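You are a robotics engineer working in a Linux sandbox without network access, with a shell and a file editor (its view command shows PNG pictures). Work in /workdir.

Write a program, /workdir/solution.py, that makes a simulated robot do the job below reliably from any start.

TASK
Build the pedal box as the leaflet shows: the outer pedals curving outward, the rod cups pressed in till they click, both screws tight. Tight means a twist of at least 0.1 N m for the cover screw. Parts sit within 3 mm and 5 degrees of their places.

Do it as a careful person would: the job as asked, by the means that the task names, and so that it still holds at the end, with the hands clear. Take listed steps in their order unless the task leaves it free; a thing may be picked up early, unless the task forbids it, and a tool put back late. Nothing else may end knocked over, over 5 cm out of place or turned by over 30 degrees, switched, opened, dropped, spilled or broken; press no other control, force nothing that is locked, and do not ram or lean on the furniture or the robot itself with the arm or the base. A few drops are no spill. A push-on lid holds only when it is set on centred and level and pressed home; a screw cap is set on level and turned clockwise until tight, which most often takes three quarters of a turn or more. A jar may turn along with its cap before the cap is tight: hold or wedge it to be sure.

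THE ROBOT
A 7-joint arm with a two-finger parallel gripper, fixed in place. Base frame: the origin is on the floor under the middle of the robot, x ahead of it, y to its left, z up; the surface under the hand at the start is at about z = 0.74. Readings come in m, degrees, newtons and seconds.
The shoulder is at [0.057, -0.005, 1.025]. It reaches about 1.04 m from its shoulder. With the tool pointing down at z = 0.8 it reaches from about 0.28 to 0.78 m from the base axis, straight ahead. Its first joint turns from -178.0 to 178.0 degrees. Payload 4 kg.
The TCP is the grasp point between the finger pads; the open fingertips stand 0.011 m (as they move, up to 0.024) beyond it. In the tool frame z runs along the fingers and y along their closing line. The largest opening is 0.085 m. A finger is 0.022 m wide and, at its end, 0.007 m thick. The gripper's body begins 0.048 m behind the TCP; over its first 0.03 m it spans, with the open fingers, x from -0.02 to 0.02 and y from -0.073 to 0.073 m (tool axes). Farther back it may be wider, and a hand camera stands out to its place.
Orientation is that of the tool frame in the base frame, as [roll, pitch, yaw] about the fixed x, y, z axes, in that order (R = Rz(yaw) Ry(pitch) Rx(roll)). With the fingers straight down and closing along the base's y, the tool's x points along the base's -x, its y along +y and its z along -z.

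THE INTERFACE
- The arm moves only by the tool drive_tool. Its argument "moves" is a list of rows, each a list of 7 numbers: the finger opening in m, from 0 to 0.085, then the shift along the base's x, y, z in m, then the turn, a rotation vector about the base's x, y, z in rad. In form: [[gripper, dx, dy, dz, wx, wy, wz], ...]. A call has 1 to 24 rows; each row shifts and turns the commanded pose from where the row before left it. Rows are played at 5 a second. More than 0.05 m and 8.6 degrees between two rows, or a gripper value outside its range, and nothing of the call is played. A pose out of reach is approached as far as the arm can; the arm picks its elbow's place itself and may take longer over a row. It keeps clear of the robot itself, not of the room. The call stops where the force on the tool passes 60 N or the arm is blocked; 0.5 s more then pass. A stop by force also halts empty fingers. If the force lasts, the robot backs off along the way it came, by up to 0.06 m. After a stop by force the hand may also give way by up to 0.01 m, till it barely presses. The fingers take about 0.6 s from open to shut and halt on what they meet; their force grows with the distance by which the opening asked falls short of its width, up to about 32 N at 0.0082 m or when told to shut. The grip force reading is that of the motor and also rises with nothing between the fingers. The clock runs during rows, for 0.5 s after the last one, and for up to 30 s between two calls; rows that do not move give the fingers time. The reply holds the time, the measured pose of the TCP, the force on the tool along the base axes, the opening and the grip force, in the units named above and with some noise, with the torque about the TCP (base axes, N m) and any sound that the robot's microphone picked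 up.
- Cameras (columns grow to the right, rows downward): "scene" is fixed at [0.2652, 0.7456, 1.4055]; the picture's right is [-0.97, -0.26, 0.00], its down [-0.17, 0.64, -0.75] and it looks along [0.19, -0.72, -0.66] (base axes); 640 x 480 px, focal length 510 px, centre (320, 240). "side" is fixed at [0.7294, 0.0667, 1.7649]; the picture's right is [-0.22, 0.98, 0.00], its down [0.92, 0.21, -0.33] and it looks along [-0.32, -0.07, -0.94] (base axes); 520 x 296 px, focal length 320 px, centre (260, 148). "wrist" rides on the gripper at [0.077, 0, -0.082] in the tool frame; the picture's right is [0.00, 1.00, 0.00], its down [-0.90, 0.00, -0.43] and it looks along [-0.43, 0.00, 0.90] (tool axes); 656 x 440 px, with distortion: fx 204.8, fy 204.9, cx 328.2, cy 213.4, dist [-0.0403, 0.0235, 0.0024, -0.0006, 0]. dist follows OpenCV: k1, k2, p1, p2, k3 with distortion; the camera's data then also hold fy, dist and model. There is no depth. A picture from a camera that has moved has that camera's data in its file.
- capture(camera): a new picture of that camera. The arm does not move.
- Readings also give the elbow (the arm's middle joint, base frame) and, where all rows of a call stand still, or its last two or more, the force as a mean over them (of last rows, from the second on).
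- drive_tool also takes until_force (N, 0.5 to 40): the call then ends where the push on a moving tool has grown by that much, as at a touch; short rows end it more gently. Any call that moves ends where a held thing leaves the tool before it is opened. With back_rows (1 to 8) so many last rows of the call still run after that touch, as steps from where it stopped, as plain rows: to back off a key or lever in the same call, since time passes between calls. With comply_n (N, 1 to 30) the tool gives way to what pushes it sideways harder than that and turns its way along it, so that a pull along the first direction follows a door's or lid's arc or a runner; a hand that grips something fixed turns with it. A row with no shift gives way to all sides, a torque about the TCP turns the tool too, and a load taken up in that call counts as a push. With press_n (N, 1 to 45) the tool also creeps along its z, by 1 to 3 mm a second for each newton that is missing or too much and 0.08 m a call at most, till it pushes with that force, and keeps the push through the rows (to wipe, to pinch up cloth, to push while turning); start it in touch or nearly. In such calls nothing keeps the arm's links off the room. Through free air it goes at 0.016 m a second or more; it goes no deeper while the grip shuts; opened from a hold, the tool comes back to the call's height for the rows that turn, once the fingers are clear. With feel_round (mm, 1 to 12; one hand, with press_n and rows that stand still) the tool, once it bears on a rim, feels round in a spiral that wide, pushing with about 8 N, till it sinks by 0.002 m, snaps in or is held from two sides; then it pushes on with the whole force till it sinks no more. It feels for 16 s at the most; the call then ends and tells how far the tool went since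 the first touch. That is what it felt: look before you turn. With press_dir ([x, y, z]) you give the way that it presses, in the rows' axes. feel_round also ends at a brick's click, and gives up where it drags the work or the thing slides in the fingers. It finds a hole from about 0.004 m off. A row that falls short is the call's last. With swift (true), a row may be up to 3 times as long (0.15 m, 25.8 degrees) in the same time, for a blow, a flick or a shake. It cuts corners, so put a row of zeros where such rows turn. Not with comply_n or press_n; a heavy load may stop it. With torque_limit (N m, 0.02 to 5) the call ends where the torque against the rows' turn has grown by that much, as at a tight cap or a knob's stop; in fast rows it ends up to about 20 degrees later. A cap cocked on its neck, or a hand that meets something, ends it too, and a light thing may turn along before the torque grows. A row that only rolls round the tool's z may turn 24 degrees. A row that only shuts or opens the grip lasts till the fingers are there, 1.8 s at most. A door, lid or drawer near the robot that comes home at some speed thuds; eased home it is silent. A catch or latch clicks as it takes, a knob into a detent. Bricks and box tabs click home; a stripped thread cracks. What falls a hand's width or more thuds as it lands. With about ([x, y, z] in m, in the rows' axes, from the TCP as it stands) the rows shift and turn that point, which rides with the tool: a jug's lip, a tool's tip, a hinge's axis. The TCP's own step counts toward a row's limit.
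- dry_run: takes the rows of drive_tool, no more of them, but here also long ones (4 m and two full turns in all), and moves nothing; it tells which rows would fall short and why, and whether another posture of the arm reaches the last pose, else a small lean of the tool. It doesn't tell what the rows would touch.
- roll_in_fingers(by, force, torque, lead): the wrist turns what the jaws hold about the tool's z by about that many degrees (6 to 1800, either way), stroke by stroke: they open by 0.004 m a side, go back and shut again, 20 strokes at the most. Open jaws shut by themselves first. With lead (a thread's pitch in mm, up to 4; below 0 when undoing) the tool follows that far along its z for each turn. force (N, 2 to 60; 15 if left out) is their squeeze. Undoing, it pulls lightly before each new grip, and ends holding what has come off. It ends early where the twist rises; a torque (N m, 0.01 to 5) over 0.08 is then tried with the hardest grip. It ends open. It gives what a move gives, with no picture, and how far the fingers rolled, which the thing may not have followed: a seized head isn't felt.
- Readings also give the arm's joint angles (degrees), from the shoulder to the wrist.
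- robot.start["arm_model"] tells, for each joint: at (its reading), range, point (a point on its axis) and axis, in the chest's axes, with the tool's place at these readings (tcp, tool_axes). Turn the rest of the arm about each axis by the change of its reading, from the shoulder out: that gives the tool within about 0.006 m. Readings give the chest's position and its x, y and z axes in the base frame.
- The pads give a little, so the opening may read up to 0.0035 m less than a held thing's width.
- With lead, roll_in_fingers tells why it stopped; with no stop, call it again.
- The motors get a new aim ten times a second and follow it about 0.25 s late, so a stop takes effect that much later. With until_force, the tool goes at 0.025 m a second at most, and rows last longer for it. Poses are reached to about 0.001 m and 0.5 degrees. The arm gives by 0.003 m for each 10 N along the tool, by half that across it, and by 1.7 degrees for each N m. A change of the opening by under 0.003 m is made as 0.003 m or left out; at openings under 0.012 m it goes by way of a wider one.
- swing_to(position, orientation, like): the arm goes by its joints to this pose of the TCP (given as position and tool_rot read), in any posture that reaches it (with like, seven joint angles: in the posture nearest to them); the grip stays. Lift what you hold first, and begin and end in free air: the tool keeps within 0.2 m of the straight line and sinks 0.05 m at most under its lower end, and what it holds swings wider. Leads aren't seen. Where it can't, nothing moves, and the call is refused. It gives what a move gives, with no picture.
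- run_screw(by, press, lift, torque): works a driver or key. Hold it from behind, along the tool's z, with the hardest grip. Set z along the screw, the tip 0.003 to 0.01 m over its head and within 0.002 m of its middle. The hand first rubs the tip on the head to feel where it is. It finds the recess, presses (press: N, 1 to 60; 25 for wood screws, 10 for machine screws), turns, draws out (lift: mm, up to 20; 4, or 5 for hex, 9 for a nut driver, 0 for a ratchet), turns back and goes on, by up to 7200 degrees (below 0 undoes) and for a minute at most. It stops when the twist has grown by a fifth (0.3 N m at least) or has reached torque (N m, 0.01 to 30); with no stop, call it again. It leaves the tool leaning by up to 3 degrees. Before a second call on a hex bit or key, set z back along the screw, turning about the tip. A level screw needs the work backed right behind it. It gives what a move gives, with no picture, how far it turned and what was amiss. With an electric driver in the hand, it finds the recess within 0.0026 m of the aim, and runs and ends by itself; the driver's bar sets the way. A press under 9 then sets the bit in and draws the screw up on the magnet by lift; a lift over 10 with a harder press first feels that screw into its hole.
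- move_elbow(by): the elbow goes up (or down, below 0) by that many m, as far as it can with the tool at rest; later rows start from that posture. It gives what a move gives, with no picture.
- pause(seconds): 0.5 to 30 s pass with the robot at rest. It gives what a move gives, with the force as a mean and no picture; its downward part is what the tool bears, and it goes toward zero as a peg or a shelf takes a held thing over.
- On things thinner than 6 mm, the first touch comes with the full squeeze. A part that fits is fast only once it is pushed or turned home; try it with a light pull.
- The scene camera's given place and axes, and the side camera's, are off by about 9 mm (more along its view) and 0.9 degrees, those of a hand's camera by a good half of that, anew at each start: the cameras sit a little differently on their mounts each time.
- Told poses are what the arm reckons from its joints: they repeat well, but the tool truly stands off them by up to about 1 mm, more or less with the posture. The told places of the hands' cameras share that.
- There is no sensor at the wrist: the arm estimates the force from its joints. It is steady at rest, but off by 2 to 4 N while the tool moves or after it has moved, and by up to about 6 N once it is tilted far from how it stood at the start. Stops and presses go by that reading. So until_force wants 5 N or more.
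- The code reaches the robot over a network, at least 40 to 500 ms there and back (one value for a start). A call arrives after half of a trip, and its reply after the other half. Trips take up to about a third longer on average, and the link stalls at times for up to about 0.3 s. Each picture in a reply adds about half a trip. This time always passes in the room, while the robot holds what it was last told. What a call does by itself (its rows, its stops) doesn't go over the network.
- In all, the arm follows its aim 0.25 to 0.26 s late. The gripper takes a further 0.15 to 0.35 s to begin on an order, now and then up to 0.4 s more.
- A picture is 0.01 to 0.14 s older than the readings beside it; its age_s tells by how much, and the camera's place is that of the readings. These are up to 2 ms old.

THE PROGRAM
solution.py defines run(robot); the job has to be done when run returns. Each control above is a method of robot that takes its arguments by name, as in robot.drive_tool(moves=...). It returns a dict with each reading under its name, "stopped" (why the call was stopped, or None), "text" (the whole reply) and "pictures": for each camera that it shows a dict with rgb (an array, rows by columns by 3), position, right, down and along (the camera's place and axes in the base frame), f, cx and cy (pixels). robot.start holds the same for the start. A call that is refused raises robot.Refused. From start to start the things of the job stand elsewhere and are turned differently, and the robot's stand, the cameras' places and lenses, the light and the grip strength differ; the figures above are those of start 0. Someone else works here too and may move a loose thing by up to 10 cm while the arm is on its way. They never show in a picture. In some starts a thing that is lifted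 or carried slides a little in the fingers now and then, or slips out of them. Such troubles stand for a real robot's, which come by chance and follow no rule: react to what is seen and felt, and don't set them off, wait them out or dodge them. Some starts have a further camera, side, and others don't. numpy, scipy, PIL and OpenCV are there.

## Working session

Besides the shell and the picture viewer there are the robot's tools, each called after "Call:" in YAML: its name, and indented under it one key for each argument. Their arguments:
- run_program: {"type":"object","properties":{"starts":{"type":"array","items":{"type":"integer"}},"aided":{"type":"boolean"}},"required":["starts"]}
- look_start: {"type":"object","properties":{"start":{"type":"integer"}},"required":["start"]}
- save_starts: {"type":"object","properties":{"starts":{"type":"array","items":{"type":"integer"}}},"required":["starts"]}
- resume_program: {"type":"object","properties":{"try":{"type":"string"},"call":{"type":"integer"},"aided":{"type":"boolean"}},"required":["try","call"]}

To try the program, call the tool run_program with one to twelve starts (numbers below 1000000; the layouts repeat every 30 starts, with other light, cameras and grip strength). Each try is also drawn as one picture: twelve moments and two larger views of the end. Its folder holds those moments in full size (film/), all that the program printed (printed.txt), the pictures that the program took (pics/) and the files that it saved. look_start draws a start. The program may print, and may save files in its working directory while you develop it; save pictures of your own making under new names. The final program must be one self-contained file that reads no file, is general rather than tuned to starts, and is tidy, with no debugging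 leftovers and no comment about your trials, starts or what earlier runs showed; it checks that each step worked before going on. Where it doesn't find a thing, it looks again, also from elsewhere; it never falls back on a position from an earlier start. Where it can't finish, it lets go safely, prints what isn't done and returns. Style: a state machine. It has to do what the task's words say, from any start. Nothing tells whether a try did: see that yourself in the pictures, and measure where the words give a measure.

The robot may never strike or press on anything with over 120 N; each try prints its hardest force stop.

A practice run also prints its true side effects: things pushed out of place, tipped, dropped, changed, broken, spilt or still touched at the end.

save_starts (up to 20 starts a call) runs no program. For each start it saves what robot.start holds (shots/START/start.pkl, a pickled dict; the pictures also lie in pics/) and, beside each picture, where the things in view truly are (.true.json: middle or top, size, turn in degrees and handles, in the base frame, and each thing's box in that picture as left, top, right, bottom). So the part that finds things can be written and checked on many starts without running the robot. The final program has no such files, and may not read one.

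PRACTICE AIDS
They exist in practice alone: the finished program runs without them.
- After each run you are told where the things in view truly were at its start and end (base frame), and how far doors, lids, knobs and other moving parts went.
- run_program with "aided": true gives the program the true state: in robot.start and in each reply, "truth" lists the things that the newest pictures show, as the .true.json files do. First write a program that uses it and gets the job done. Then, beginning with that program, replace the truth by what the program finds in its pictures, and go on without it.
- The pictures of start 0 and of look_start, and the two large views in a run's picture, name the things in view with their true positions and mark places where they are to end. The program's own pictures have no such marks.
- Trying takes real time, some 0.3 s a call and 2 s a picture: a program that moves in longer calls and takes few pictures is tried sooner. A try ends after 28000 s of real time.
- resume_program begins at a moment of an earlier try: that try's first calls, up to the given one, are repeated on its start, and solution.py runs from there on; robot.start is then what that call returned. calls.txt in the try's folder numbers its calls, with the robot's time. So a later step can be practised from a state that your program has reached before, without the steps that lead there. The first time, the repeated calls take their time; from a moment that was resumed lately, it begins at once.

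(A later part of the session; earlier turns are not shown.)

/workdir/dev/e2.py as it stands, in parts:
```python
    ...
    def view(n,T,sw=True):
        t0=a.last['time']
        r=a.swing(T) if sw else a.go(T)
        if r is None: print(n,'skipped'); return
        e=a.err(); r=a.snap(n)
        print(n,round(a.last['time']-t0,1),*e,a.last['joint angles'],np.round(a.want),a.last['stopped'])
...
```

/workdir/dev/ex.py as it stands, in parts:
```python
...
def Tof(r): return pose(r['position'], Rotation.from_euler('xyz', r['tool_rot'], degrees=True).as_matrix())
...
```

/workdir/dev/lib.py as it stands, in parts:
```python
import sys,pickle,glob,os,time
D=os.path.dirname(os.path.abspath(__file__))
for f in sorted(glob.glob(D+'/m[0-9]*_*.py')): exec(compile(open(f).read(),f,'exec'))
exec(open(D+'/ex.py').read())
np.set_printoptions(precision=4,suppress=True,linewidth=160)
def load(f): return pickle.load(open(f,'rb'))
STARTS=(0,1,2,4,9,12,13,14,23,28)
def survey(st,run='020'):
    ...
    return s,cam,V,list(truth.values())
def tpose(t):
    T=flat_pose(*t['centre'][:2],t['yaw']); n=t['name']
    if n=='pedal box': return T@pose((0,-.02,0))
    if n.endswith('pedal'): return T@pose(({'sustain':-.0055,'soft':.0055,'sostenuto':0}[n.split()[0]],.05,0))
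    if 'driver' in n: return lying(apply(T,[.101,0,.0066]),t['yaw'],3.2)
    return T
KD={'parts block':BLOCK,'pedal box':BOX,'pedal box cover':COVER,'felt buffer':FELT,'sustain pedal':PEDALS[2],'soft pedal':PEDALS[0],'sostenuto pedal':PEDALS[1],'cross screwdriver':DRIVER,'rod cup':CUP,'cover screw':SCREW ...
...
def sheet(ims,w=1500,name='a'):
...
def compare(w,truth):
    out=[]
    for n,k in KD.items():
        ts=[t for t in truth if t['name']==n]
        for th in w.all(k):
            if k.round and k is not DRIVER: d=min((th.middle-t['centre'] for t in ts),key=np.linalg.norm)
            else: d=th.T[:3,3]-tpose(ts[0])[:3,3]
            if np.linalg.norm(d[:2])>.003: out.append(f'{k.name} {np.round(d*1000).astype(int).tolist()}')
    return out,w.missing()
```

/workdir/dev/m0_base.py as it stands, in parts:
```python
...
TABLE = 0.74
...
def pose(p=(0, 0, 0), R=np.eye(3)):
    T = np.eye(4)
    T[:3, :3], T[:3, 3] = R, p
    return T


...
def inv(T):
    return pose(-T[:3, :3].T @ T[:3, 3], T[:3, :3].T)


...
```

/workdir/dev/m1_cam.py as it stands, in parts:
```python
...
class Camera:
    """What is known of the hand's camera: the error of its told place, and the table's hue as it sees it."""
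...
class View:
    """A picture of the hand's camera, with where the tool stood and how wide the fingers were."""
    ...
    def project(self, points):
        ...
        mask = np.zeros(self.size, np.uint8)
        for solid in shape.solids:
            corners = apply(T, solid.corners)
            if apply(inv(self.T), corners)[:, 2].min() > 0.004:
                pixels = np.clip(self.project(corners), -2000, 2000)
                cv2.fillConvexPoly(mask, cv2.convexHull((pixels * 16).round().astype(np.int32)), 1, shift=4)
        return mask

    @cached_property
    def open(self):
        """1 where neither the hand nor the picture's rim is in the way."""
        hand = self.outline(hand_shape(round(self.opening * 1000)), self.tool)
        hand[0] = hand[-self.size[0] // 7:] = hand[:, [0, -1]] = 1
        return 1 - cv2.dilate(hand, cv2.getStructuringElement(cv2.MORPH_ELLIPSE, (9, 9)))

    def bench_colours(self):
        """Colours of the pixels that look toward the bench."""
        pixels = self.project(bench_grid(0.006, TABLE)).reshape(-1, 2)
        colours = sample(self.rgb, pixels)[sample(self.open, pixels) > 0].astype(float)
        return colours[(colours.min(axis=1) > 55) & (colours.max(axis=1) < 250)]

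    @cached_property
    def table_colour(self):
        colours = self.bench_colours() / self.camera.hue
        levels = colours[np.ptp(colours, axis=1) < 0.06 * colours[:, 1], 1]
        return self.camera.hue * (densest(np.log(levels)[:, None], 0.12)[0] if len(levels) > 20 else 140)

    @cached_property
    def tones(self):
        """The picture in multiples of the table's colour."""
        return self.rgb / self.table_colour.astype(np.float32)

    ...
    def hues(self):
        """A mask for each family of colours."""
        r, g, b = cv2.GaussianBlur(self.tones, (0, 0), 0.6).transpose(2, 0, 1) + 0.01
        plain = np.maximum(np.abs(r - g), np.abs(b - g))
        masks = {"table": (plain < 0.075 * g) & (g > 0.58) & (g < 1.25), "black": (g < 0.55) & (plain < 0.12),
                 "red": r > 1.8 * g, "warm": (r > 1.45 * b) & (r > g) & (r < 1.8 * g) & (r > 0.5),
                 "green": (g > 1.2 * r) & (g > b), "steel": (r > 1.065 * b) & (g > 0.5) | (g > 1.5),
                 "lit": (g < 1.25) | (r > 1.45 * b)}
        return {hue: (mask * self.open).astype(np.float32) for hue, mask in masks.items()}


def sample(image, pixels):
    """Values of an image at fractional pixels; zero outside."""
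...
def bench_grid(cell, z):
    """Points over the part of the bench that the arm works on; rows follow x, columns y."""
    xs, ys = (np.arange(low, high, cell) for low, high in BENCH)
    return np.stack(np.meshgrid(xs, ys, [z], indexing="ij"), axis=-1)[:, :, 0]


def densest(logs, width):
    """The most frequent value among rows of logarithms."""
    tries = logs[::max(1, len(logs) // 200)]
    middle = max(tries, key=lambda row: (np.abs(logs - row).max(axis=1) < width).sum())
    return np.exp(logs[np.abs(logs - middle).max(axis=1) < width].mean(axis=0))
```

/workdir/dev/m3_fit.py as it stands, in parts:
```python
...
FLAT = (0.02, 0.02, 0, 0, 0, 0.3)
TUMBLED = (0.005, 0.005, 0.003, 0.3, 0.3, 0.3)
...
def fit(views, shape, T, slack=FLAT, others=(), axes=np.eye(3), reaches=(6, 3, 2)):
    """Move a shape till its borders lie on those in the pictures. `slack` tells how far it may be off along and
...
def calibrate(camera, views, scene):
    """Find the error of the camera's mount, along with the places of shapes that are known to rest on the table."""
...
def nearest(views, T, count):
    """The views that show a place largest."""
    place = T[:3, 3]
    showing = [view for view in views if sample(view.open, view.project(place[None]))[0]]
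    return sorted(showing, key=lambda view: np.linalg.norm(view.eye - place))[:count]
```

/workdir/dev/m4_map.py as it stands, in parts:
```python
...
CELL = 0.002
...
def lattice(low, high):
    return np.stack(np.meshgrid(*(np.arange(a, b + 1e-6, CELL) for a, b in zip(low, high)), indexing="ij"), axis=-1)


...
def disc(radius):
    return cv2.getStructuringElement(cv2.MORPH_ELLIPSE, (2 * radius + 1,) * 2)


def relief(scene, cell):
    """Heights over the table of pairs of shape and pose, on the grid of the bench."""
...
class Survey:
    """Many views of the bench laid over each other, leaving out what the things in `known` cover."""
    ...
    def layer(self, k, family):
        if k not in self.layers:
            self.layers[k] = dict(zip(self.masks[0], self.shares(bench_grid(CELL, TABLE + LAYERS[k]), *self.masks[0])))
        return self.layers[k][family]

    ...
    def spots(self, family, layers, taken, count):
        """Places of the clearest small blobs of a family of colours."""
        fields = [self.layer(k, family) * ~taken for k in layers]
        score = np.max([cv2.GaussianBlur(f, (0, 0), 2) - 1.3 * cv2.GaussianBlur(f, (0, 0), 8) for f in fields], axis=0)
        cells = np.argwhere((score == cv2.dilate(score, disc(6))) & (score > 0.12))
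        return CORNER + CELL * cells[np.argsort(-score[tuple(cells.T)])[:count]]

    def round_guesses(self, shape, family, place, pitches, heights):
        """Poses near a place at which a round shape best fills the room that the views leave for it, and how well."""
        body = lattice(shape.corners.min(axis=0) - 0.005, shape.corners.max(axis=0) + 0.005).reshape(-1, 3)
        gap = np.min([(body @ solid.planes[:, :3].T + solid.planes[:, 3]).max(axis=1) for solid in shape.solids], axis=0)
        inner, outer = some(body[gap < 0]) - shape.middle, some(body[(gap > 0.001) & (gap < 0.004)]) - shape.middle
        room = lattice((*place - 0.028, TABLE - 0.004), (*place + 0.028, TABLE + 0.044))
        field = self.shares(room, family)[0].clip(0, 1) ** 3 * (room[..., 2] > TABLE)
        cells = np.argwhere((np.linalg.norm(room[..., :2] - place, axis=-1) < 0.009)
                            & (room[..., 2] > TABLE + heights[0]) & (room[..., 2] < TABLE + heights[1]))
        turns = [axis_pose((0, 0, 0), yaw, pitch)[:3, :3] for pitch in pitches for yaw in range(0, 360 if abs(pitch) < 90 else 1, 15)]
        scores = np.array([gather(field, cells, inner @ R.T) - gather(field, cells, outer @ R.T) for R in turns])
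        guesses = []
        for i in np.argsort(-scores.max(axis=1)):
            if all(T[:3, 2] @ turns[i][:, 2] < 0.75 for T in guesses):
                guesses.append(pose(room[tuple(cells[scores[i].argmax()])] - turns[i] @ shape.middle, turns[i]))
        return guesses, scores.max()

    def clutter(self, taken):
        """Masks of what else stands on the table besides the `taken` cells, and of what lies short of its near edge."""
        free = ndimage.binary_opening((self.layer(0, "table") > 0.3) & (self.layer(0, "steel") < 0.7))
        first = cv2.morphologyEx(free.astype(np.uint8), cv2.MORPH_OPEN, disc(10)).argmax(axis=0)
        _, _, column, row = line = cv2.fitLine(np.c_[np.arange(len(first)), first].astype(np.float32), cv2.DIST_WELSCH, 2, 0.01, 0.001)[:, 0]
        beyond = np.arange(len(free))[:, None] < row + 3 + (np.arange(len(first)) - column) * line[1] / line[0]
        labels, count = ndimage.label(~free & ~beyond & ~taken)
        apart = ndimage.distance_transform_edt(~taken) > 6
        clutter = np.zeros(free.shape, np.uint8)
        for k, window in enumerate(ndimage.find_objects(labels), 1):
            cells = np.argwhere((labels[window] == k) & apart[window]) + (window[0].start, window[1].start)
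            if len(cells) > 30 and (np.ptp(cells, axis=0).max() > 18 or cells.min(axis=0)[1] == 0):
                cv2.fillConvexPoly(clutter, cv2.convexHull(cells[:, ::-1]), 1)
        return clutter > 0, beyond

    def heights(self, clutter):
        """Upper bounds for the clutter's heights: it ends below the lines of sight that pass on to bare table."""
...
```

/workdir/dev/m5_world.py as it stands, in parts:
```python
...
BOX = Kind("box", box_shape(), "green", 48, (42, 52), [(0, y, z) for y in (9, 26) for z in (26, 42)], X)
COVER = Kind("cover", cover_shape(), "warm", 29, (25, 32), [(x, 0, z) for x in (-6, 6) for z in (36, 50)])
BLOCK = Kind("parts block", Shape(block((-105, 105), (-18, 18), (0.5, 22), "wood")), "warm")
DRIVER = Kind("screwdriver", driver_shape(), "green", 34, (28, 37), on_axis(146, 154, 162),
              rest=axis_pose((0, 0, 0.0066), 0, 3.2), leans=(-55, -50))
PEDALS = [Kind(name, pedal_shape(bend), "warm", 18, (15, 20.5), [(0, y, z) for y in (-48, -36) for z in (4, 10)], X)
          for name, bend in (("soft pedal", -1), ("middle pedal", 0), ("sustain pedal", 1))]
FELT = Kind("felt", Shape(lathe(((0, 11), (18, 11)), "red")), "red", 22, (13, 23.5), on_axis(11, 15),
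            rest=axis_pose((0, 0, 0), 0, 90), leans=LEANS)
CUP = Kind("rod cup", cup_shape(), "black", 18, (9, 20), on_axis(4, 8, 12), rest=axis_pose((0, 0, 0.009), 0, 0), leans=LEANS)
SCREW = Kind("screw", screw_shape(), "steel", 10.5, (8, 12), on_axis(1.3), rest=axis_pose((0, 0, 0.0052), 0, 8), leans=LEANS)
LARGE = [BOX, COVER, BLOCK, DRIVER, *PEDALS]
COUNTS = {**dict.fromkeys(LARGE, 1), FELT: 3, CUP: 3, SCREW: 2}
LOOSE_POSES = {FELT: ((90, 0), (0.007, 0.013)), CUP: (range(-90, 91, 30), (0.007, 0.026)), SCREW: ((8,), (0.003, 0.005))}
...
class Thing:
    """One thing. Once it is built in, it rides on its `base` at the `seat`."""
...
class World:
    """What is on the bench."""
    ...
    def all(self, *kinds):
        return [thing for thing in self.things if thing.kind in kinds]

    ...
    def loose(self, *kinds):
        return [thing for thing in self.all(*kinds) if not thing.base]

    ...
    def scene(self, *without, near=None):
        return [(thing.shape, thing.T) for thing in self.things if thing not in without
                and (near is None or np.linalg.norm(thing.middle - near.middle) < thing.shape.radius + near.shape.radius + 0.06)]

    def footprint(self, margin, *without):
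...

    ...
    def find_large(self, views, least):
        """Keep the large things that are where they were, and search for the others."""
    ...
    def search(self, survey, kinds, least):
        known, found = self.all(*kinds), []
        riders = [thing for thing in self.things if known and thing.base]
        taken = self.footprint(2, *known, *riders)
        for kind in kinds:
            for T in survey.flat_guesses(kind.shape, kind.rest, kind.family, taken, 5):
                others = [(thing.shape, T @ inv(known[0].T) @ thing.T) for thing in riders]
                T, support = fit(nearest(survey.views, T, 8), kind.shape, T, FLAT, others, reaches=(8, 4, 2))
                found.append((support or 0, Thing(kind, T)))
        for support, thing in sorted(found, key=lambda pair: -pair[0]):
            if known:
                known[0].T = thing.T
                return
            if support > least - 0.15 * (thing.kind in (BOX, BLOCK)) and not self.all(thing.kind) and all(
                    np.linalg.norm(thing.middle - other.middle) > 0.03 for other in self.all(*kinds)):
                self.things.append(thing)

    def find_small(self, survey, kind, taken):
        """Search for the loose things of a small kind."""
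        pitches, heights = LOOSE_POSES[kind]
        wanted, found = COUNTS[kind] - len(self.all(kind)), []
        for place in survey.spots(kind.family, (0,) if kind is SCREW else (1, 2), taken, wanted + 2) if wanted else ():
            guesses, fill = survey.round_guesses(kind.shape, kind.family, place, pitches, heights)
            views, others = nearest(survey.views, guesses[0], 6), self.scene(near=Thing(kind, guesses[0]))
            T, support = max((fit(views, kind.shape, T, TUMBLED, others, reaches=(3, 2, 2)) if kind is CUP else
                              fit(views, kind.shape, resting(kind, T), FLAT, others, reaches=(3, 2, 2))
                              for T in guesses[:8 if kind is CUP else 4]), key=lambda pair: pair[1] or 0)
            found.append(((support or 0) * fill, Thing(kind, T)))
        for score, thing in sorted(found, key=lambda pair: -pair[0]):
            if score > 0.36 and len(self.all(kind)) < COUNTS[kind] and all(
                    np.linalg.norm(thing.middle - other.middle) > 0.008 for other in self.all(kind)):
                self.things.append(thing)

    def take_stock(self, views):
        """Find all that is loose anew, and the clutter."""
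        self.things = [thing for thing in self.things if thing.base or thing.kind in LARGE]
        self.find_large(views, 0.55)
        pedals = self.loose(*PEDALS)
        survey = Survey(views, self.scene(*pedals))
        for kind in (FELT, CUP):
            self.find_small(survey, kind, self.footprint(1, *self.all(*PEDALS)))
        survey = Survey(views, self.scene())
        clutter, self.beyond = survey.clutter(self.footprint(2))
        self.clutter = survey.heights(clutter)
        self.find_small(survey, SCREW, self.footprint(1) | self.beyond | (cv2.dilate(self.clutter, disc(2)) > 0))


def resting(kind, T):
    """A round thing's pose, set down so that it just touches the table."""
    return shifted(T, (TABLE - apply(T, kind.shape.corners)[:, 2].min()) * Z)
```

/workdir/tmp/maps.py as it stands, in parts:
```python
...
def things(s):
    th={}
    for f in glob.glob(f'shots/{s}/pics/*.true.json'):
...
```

```bash
cd /workdir; python - <<'EOF'
p='dev/lib.py'; s=open(p).read()
a=s.index("STARTS=("); b=s.index("def tpose")
s=s[:a]+'''def readlog(d):
    out=[]
    with open(glob.glob(f'{D}/../runs/{d}')[-1]+'/log.pkl','rb') as f:
        while True:
            try: out.append(pickle.load(f))
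            except Exception: return out
def survey(st,cal=True):
    cam=Camera(); f=f'{D}/../runs/020_start{st}/survey.pkl'
    if os.path.exists(f): s,rs=load(f)
    else:
        L=readlog(f'02[12]_start{st}'); s=L[0][2]; rs=[dict(r,arm=L[i-1][2]) for i,(n,k,r) in enumerate(L) if n=='capture']
    V=[View(cam,r['pictures']['wrist'],Tof(r['arm']),r['arm']['gripper_width']) for r in rs]
    f=f'{D}/../tmp/cal{st}.pkl'
    if cal and os.path.exists(f): cam.correction,cam.hue=load(f)
    truth={}
    for r in rs:
        for t in r['truth']: truth[(t['name'],tuple(t['centre']))]=t
    return s,cam,V,list(truth.values())
KN={k.name:k for k in COUNTS}
def world_of(st):
    th,cl,be=load(f'{D}/../tmp/world{st}.pkl'); w=World(); w.things=[Thing(KN[n],T) for n,T in th]; w.clutter,w.beyond=cl,be; return w
def pmap(f,xs):
    import multiprocessing as mp
    with mp.get_context('fork').Pool(2) as p:
        for r in p.imap(f,xs): print(r,flush=True)
def hmap(w,txt=''):
    H=np.maximum(w.clutter,relief(w.scene(),CELL)); im=cv2.applyColorMap((np.sqrt(H/.28)*255).astype(np.uint8),cv2.COLORMAP_TURBO); im[w.beyond&(H==0)]=90
    im=im.copy(); cv2.putText(im,str(txt),(5,25),0,.8,(255,255,255),2); return im
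'''+s[b:]
s=s.replace("import sys,pickle,glob,os,time","import os\nos.environ['OMP_NUM_THREADS']=os.environ['OPENBLAS_NUM_THREADS']='1'\nimport sys,pickle,glob,time")
s=s.replace("exec(open(D+'/ex.py').read())","exec(open(D+'/ex.py').read()); cv2.setNumThreads(0)")
s=s.replace("            if np.linalg.norm(d[:2])>.003:","            if k is FELT and abs(th.T[2,2])<.9: out.append('felt lying')\n            if np.linalg.norm(d[:2])>(.005 if k in (BLOCK,DRIVER) else .003):")
open(p,'w').write(s)
p='dev/m5_world.py'; s=open(p).read()
s=s.replace('''            T, support = max((fit(views, kind.shape, T, TUMBLED, others, reaches=(3, 2, 2)) if kind is CUP else
                              fit(views, kind.shape, resting(kind, T), FLAT, others, reaches=(3, 2, 2))
                              for T in guesses[:8 if kind is CUP else 4]), key=lambda pair: pair[1] or 0)
            found.append(((support or 0) * fill, Thing(kind, T)))
''','''            for T in guesses[:4 if kind is SCREW else 9]:
                T, support = fit(views, kind.shape, *((T, TUMBLED) if kind is CUP else (resting(kind, T), FLAT)), others, reaches=(3, 2, 2))
                found.append(((support or 0) * fill * (1.3 if kind is FELT and T[2, 2] > 0.9 else 1), Thing(kind, T)))
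''')
s=s.replace("np.linalg.norm(thing.middle - other.middle) > 0.008 for","np.linalg.norm(thing.middle - other.middle) > 0.012 for")
s=s.replace('''    def take_stock(self, views):
        """Find all that is loose anew, and the clutter."""
''','''    def take_stock(self, views):
        """Find all that is loose anew, and the clutter."""
        if views[0].camera.hue is None:
            tune_camera(views)
''')
s=s.replace('''def resting(kind, T):''','''def tune_camera(views):
    """Learn how the camera sees the table's colour, and how it sits on its mount."""
    camera, rough = views[0].camera, World()
    colours = np.concatenate([view.bench_colours() for view in views])
    camera.hue = densest(np.log(colours / colours[:, 1:2]), 0.02)
    rough.find_large(views, 0.3)
    calibrate(camera, views, [(thing.shape, thing.T) for thing in (rough.one(BOX), *rough.all(COVER, *PEDALS))])


def resting(kind, T):''')
open(p,'w').write(s)
EOF
cat > dev/t.py <<'EOF'
from lib import *
def one(st):
    s,cam,V,truth=survey(st,cal=len(sys.argv)<2 or sys.argv[1]!='cal'); w=World(); t0=time.time()
    w.take_stock(V)
    pickle.dump((cam.correction,cam.hue),open(f'../tmp/cal{st}.pkl','wb'))
    pickle.dump(([(t.kind.name,t.T) for t in w.things],w.clutter,w.beyond),open(f'../tmp/world{st}.pkl','wb'))
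    return f'{st} {time.time()-t0:.0f}s {compare(w,truth)}'
sts=[int(a) for a in sys.argv[2:]] or range(30)
pmap(one,sts)
for k in range(2): sheet([cv2.resize(hmap(world_of(st),st),None,fx=.95,fy=.95) for st in range(15*k,15*k+15)],1620,'ab'[k])
EOF
cd dev; time python t.py cal
```

```text
0 24s ([], [])
1 23s ([], [])
2 23s (['screw [-131, 261, 0]'], [])
3 23s ([], [])
4 21s ([], [])
5 20s ([], ['screw'])
6 22s ([], [])
7 20s ([], ['rod cup'])
8 23s ([], [])
9 20s ([], [])
10 20s ([], ['rod cup'])
11 21s ([], [])
12 20s ([], [])
13 20s ([], [])
14 21s ([], [])
15 22s ([], [])
16 23s ([], ['screw'])
17 20s ([], [])
18 22s ([], [])
19 22s ([], ['screw'])
20 21s ([], ['middle pedal'])
21 21s ([], [])
22 20s (['felt [-3, -2, 0]', 'felt [-3, -2, 0]', 'sustain pedal [-4, -2, 0]', 'soft pedal [-4, -3, 0]', 'middle pedal [-3, -2, 0]', 'rod cup [-2, -2, -1]', 'rod cup [-2, -3, -2]'], ['screw'])
23 22s (['rod cup [1, -5, 0]'], [])
24 21s ([], ['screw'])
25 23s ([], [])
26 24s ([], [])
27 23s ([], [])
28 23s ([], [])
29 24s ([], [])
real	5m29.907s
user	10m40.446s
sys	0m6.497s
```

View /workdir/tmp/a.png

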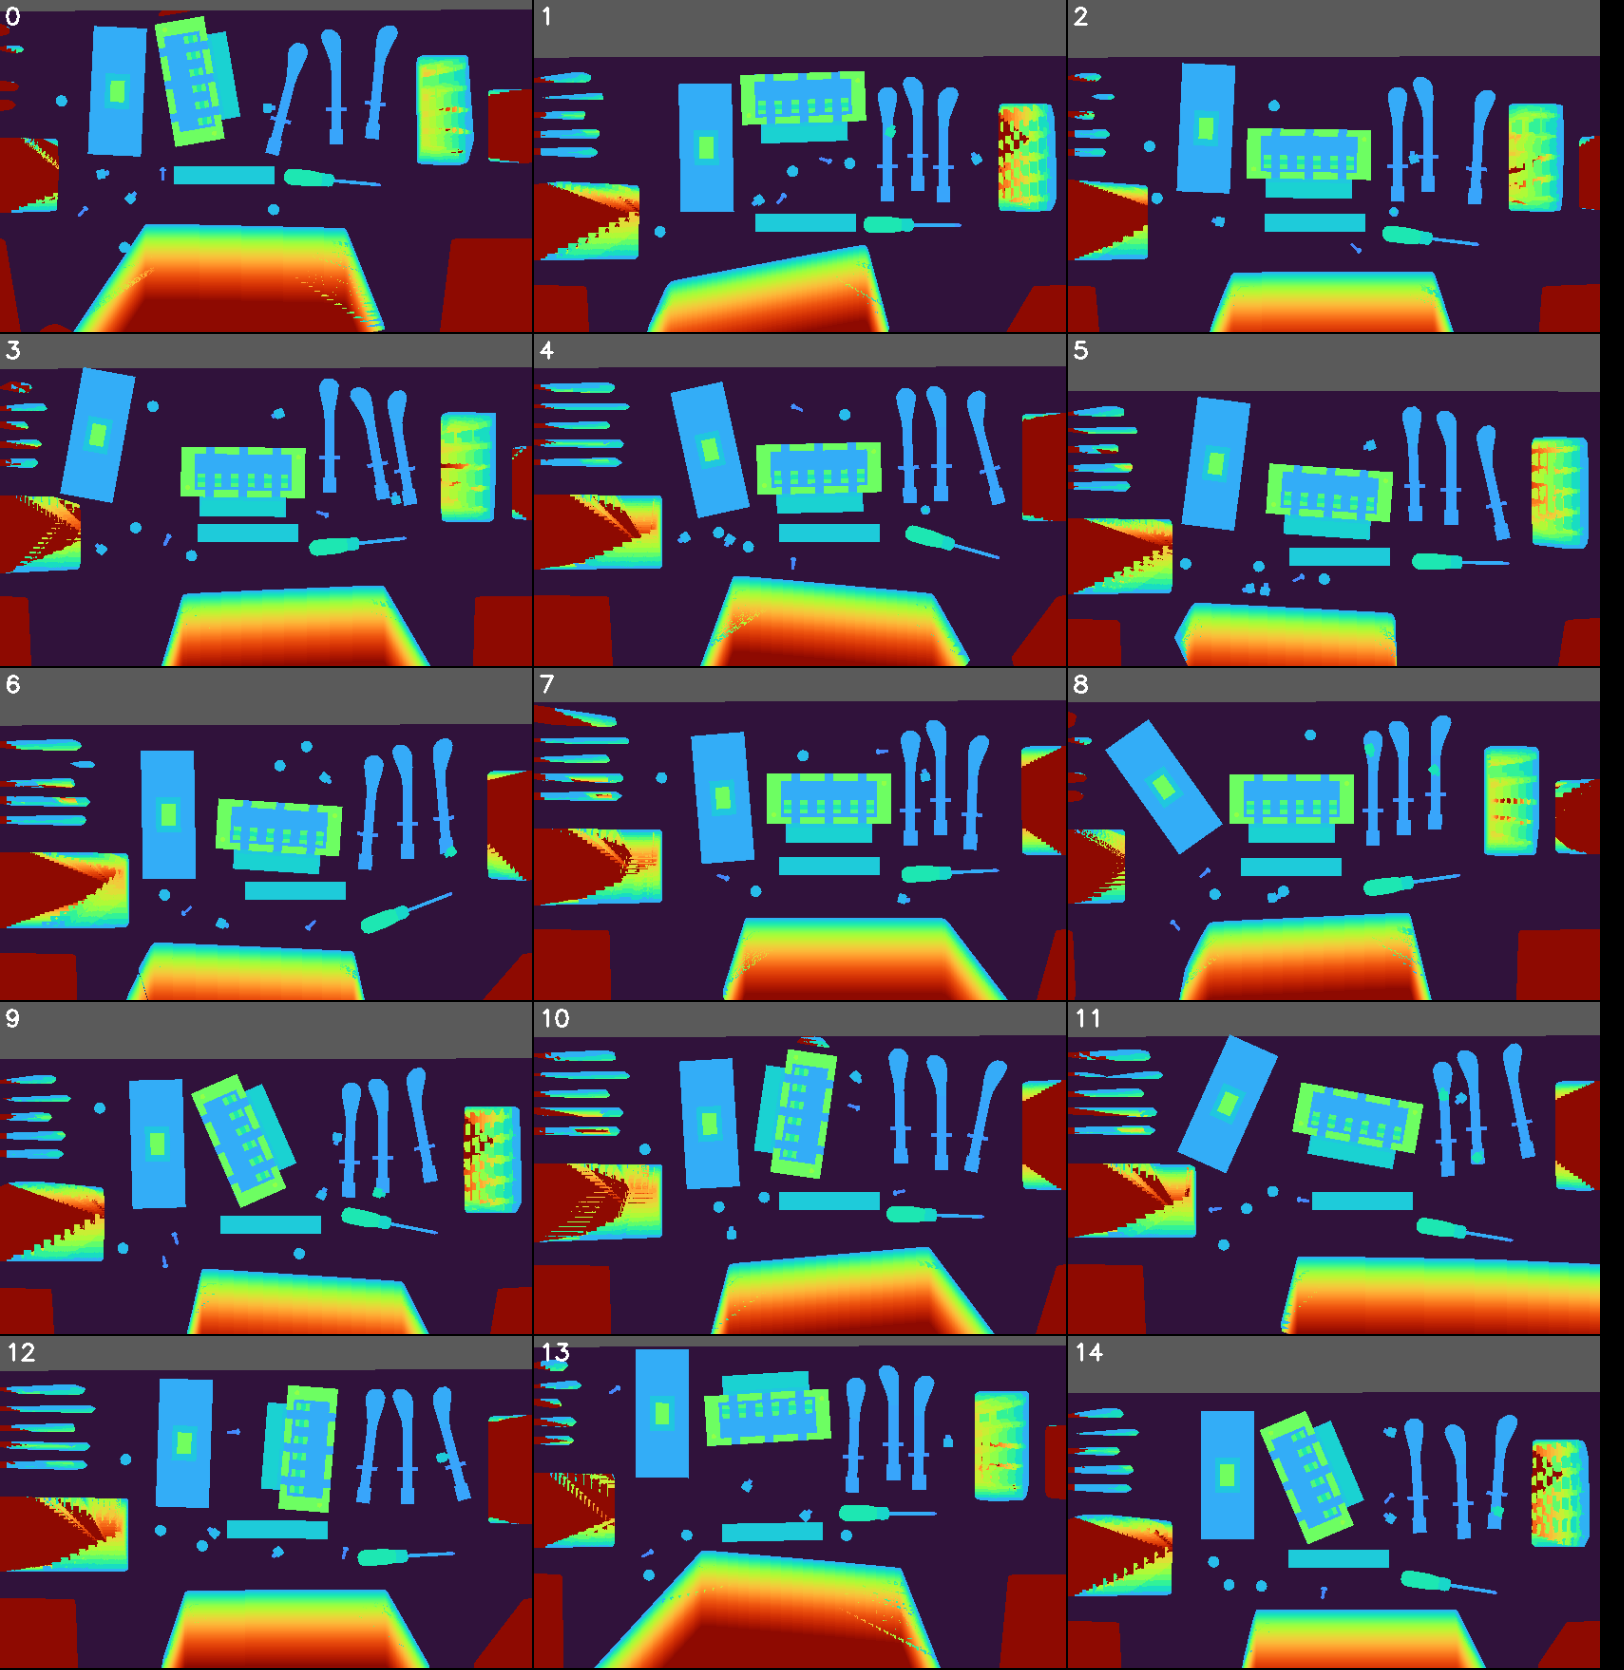

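View /workdir/tmp/b.png

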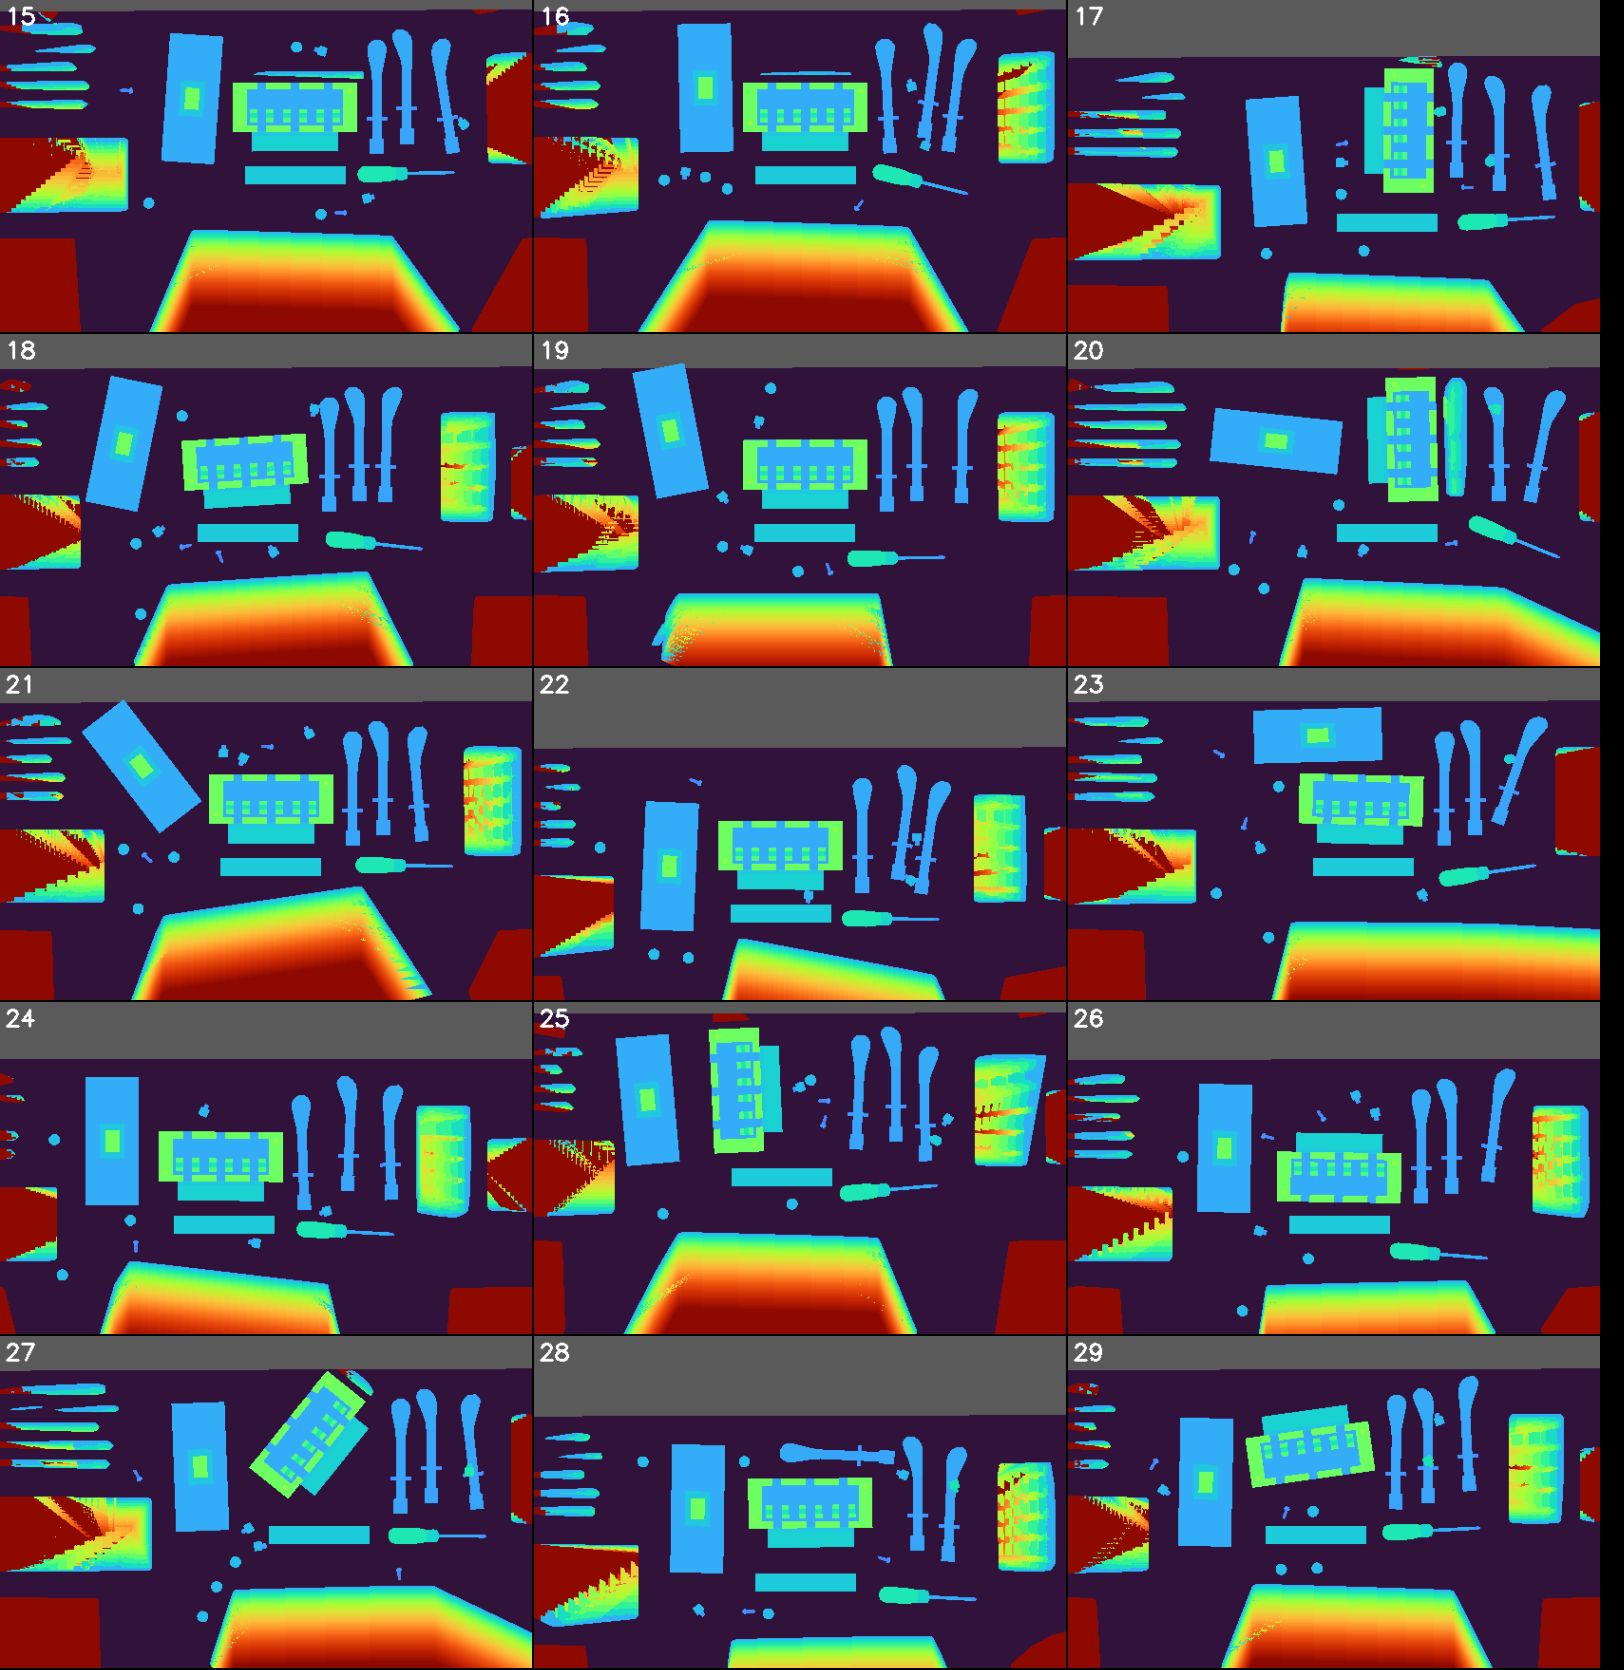

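```bash
cd /workdir/dev; cat > t2.py <<'EOF'
from lib import *
ims=[]
for st,kind,p in ((2,SCREW,(.63,-.13)),(5,SCREW,(.691,-.098)),(16,SCREW,(.366,.064)),(19,SCREW,(.389,.16)),(22,SCREW,(.47,.12)),(24,SCREW,(.765,-.223)),(7,CUP,(.438,.395)),(10,CUP,(.384,.371)),(23,CUP,None)):
    s,cam,V,truth=survey(st); w=world_of(st)
    ts=[t for t in truth if KD.get(t['name']) is kind]
    t=max(ts,key=lambda t:min(np.linalg.norm(th.middle-t['centre']) for th in w.all(kind))); p=np.array(t['centre'])
    sv=Survey(V,w.scene(*w.all(kind,*PEDALS)))
    sp=sv.spots(kind.family,(0,) if kind is SCREW else (1,2),np.zeros(w.beyond.shape,bool)|(w.footprint(1,*w.all(kind))|w.beyond|(w.clutter>0)),8)
    k=np.linalg.norm(sp-p[:2],axis=1); gs,fill=sv.round_guesses(kind.shape,kind.family,p[:2],*LOOSE_POSES[kind])
    vs=nearest(V,pose(p),6); o=w.scene(*w.all(kind),near=Thing(kind,gs[0]))
    r=[fit(vs,kind.shape,*((T,TUMBLED) if kind is CUP else (resting(kind,T),FLAT)),o,reaches=(3,2,2)) for T in gs[:6]]
    print(st,p,'rank',k.argmin(),round(k.min()*1000),'fill',round(fill,2),[round(x[1] or 0,2) for x in r])
    for v in vs:
        c=v.project(p[None])[0]; ims.append(cv2.resize(cv2.getRectSubPix(v.rgb[:,:,::-1].copy(),(48,48),tuple(map(float,c))),None,fx=3,fy=3,interpolation=cv2.INTER_CUBIC))
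    ims+= [np.zeros((144,144,3),np.uint8)]*(6-len(vs))
sheet(ims,146*12)
cov=[]
for st in (2,5):
    s,cam,V,truth=survey(st); P=bench_grid(.004,TABLE); c=0
    for v in V:
        r=P-v.eye; c=c+sample(v.open,v.project(P))*(r[...,2]**2/(r**2).sum(-1))
    cov.append(cv2.applyColorMap((c/6*255).clip(0,255).astype(np.uint8),cv2.COLORMAP_TURBO))
sheet(cov,800,'b')
EOF
python t2.py
```

```text
2 [ 0.715 -0.07   0.744] rank 1 9 fill 0.56 [0.7, 0.38, 0.23, 0.37, 0.15, 0.25]
5 [ 0.691 -0.098  0.744] rank 1 8 fill 0.45 [0.69, 0.49, 0.44, 0.27, 0.2, 0.28]
16 [0.366 0.064 0.744] rank 1 10 fill 0.51 [0.75, 0.3, 0.24, 0.55, 0.23, 0.25]
19 [0.389 0.16  0.744] rank 1 8 fill 0.61 [0.62, 0.27, 0.29, 0.34, 0.25, 0.27]
22 [0.47  0.12  0.744] rank 1 4 fill 0.59 [0.56, 0.35, 0.17, 0.2, 0.23, 0.21]
24 [ 0.765 -0.223  0.744] rank 2 7 fill 0.43 [0.76, 0.61, 0.7, 0.29, 0.19, 0.26]
7 [0.438 0.395 0.749] rank 2 3 fill 0.59 [0.65, 0.81, 0.61, 0.64, 0.56, 0.56]
10 [0.384 0.371 0.749] rank 2 7 fill 0.53 [0.61, 0.88, 0.62, 0.42, 0.73, 0.7]
23 [0.43  0.492 0.753] rank 2 6 fill 0.54 [0.59, 0.59, 0.54, 0.73, 0.7, 0.83]
```

View /workdir/tmp/a.png

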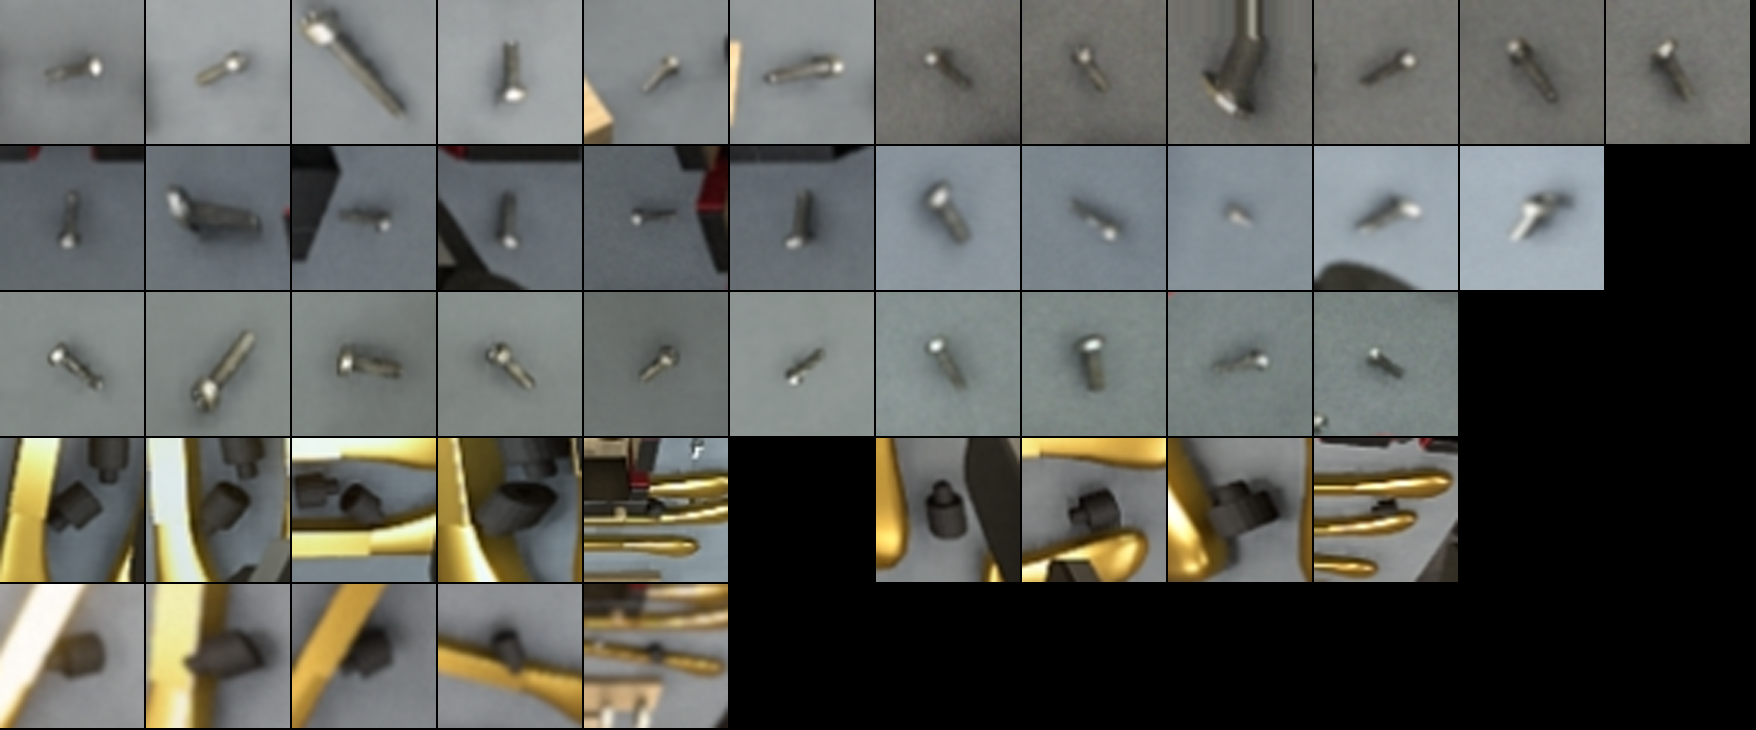

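View /workdir/tmp/b.png

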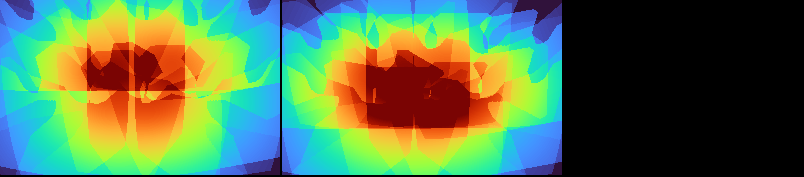

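```bash
cd /workdir; python - <<'EOF'
p='dev/m1_cam.py'; s=open(p).read()
s=s.replace('''        plain = np.maximum(np.abs(r - g), np.abs(b - g))
''','''        plain = np.maximum(np.abs(r - g), np.abs(b - g))
        speck = np.abs(g * 100 / (cv2.medianBlur(np.minimum(g * 100, 255).astype(np.uint8), 25) + 0.5) - 1) > 0.13
''')
s=s.replace('''"green": (g > 1.2 * r) & (g > b), "steel": (r > 1.065 * b) & (g > 0.5) | (g > 1.5),
                 "lit": (g < 1.25) | (r > 1.45 * b)}''','''"green": (g > 1.2 * r) & (g > b), "pale": (r > 1.065 * b) & (g > 0.5) | (g > 1.5),
                 "lit": (g < 1.25) | (r > 1.45 * b)}
        masks["steel"] = masks["pale"] | speck & (r > 1.02 * b)''')
open(p,'w').write(s)
p='dev/m4_map.py'; s=open(p).read()
s=s.replace("(np.linalg.norm(room[..., :2] - place, axis=-1) < 0.009)","(np.linalg.norm(room[..., :2] - place, axis=-1) < 0.012)")
s=s.replace("room = lattice((*place - 0.028, TABLE - 0.004), (*place + 0.028, TABLE + 0.044))","room = lattice((*place - 0.03, TABLE - 0.004), (*place + 0.03, TABLE + heights[1] + 0.018))")
a=s.index("    def clutter(self, taken):"); b=s.index("        apart = ndimage")
s=s[:a]+'''    @cached_property
    def bare(self):
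        """The cells at which the table's top shows."""
        return ndimage.binary_opening((self.layer(0, "table") > 0.3) & (self.layer(0, "pale") < 0.7))

    def beyond(self):
        """The cells short of the table's near edge."""
        first = cv2.morphologyEx(self.bare.astype(np.uint8), cv2.MORPH_OPEN, disc(10)).argmax(axis=0)
        columns = np.arange(len(first))
        run, rise, column, row = cv2.fitLine(np.c_[columns, first].astype(np.float32), cv2.DIST_WELSCH, 2, 0.01, 0.001)[:, 0]
        return np.arange(len(self.bare))[:, None] < row + 3 + (columns - column) * rise / run

    def clutter(self, taken, beyond):
        """The cells at which something else stands besides what has the `taken` ones."""
        labels, _ = ndimage.label(~self.bare & ~beyond & ~taken)
'''+s[b:]
s=s.replace("clutter = np.zeros(free.shape, np.uint8)","clutter = np.zeros(taken.shape, np.uint8)")
s=s.replace('''            if len(cells) > 30 and (np.ptp(cells, axis=0).max() > 18 or cells.min(axis=0)[1] == 0):
''','''            if len(cells) > 30 and (np.ptp(cells, axis=0).max() > 18 or cells[:, 1].min() == 0) and apart[tuple(cells.T)].max() > 16:
''')
s=s.replace("apart = ndimage.distance_transform_edt(~taken) > 6","apart = ndimage.distance_transform_edt(~taken)")
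s=s.replace("(labels[window] == k) & apart[window])","(labels[window] == k) & (apart[window] > 6))")
s=s.replace("        return clutter > 0, beyond\n","        return clutter > 0\n")
open(p,'w').write(s)
p='dev/m5_world.py'; s=open(p).read()
a=s.index("    def find_small("); b=s.index("def tune_camera")
s=s[:a]+'''    def explain(self, survey, kind, place, *hints, without=()):
        """The pose of a small kind that best explains what is seen near a place, with a score for it."""
        guesses, fill = survey.round_guesses(kind.shape, kind.family, place, *LOOSE_POSES[kind])
        views = nearest(survey.views, guesses[0], 6)
        others, found = self.scene(*without, near=Thing(kind, guesses[0])), [(0, guesses[0])]
        for T in [*hints, *guesses[:4 if kind is SCREW else 9]] if fill > 0.3 else ():
            T, support = fit(views, kind.shape, *((T, TUMBLED) if kind is CUP else (resting(kind, T), FLAT)), others, reaches=(3, 2, 2))
            found.append(((support or 0) * fill * (1.3 if kind is FELT and T[2, 2] > 0.9 else 1), T))
        return max(found, key=lambda pair: pair[0])

    def find_small(self, survey, kind, taken):
        """Search for the loose things of a small kind."""
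        wanted = COUNTS[kind] - len(self.all(kind))
        places = survey.spots(kind.family, (0,) if kind is SCREW else (1, 2), taken | self.beyond, wanted + 5) if wanted else ()
        for score, T in sorted((self.explain(survey, kind, place) for place in places), key=lambda pair: -pair[0]):
            thing = Thing(kind, T)
            if DEBUG is not None: DEBUG.append((kind.name, score, thing.middle))
            if score > 0.3 and len(self.all(kind)) < COUNTS[kind] and all(
                    np.linalg.norm(thing.middle - other.middle) > 0.012 for other in self.all(kind)):
                self.things.append(thing)

    def take_stock(self, views):
        """Find all that is loose anew, and the clutter."""
        if views[0].camera.hue is None:
            tune_camera(views)
        self.things = [thing for thing in self.things if thing.base or thing.kind in LARGE]
        self.find_large(views, 0.55)
        survey = Survey(views, self.scene(*self.loose(*PEDALS)))
        self.beyond = survey.beyond()
        for kind in (FELT, CUP):
            self.find_small(survey, kind, self.footprint(1, *self.all(*PEDALS)))
        survey = Survey(views, self.scene())
        self.clutter = survey.heights(survey.clutter(self.footprint(2), self.beyond))
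        self.find_small(survey, SCREW, self.footprint(1) | (cv2.dilate(self.clutter, disc(2)) > 0))


DEBUG = None


'''+s[b:]
s=s.replace('''                others = [(thing.shape, T @ inv(known[0].T) @ thing.T) for thing in riders]
''','''                others = [(thing.shape, T @ inv(known[0].T) @ thing.T) for thing in riders]
                others += self.scene(*known, *riders, near=Thing(kind, T))
''')
open(p,'w').write(s)
EOF
cat > dev/t.py <<'EOF'
from lib import *
import lib
def one(st):
    mode=sys.argv[1]; lib.DEBUG=[]
    s,cam,V,truth=survey(st,cal=mode!='cal'); w=world_of(st) if mode=='small' else World(); t0=time.time()
    w.take_stock(V)
    pickle.dump((cam.correction,cam.hue),open(f'../tmp/cal{st}.pkl','wb'))
    pickle.dump(([(t.kind.name,t.T) for t in w.things],w.clutter,w.beyond),open(f'../tmp/world{st}.pkl','wb'))
    o=''
    for k in (FELT,CUP,SCREW):
        ts=[t['centre'] for t in truth if KD.get(t['name']) is k]; c=[(sc,[np.linalg.norm(m-t) for t in ts]) for n,sc,m in lib.DEBUG if n==k.name]
        o+=f" {min(max([sc for sc,d in c if d[i]<.008]+[0]) for i in range(len(ts))):.2f}/{max([sc for sc,d in c if min(d)>.014]+[0]):.2f}"
    c=compare(w,truth)
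    return f'{st} {time.time()-t0:.0f}s{o} {c if c[0] or c[1] else ""}'
sts=[int(a) for a in sys.argv[2:]] or range(30)
pmap(one,sts)
for k in range(2): sheet([cv2.resize(hmap(world_of(st),st),None,fx=.95,fy=.95) for st in range(15*k,15*k+15)],1620,'ab'[k])
EOF
cd dev; time python t.py small
```

```text
0 8s 0.58/0.18 0.67/0.28 0.48/0.11 
1 10s 0.78/0.15 0.54/0.19 0.62/0.21 
2 8s 0.58/0.11 0.56/0.19 0.45/0.30 
3 9s 0.73/0.18 0.55/0.26 0.64/0.24 
4 8s 0.78/0.16 0.67/0.23 0.61/0.23 
5 9s 0.66/0.18 0.63/0.26 0.47/0.22 
6 10s 0.79/0.18 0.55/0.22 0.52/0.12 
7 9s 0.78/0.20 0.48/0.27 0.48/0.04 
8 10s 0.72/0.16 0.52/0.23 0.64/0.15 
9 9s 0.75/0.17 0.59/0.20 0.52/0.26 
10 8s 0.71/0.20 0.45/0.27 0.59/0.00 
11 8s 0.86/0.16 0.41/0.25 0.60/0.00 
12 7s 0.77/0.17 0.57/0.25 0.58/0.20 
13 8s 0.69/0.17 0.61/0.26 0.45/0.15 
14 8s 0.66/0.16 0.53/0.23 0.56/0.28 
15 7s 0.76/0.18 0.55/0.00 0.59/0.00 
16 8s 0.79/0.15 0.56/0.19 0.50/0.12 
17 9s 0.72/0.18 0.49/0.18 0.51/0.24 
18 8s 0.53/0.18 0.59/0.23 0.60/0.12 
19 8s 0.76/0.17 0.67/0.22 0.45/0.21 
20 8s 0.71/0.19 0.52/0.26 0.52/0.00 
21 8s 0.80/0.19 0.64/0.23 0.47/0.08 
22 11s 0.62/0.12 0.44/0.23 0.39/0.00 (['felt [-3, -2, 0]', 'felt [-3, -2, 0]', 'sustain pedal [-4, -3, 0]', 'middle pedal [-3, -2, 0]', 'rod cup [-2, -2, -1]', 'rod cup [-2, -3, -2]'], ['soft pedal'])
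23 8s 0.64/0.14 0.45/0.19 0.58/0.25 
24 8s 0.67/0.16 0.69/0.30 0.48/0.16 
25 8s 0.63/0.19 0.58/0.11 0.65/0.12 
26 8s 0.67/0.22 0.69/0.31 0.50/0.14 
27 7s 0.64/0.19 0.53/0.23 0.66/0.00 
28 9s 0.75/0.13 0.57/0.22 0.54/0.32 
29 8s 0.79/0.20 0.50/0.23 0.61/0.08 
real	2m7.400s
user	4m6.380s
sys	0m4.168s
```

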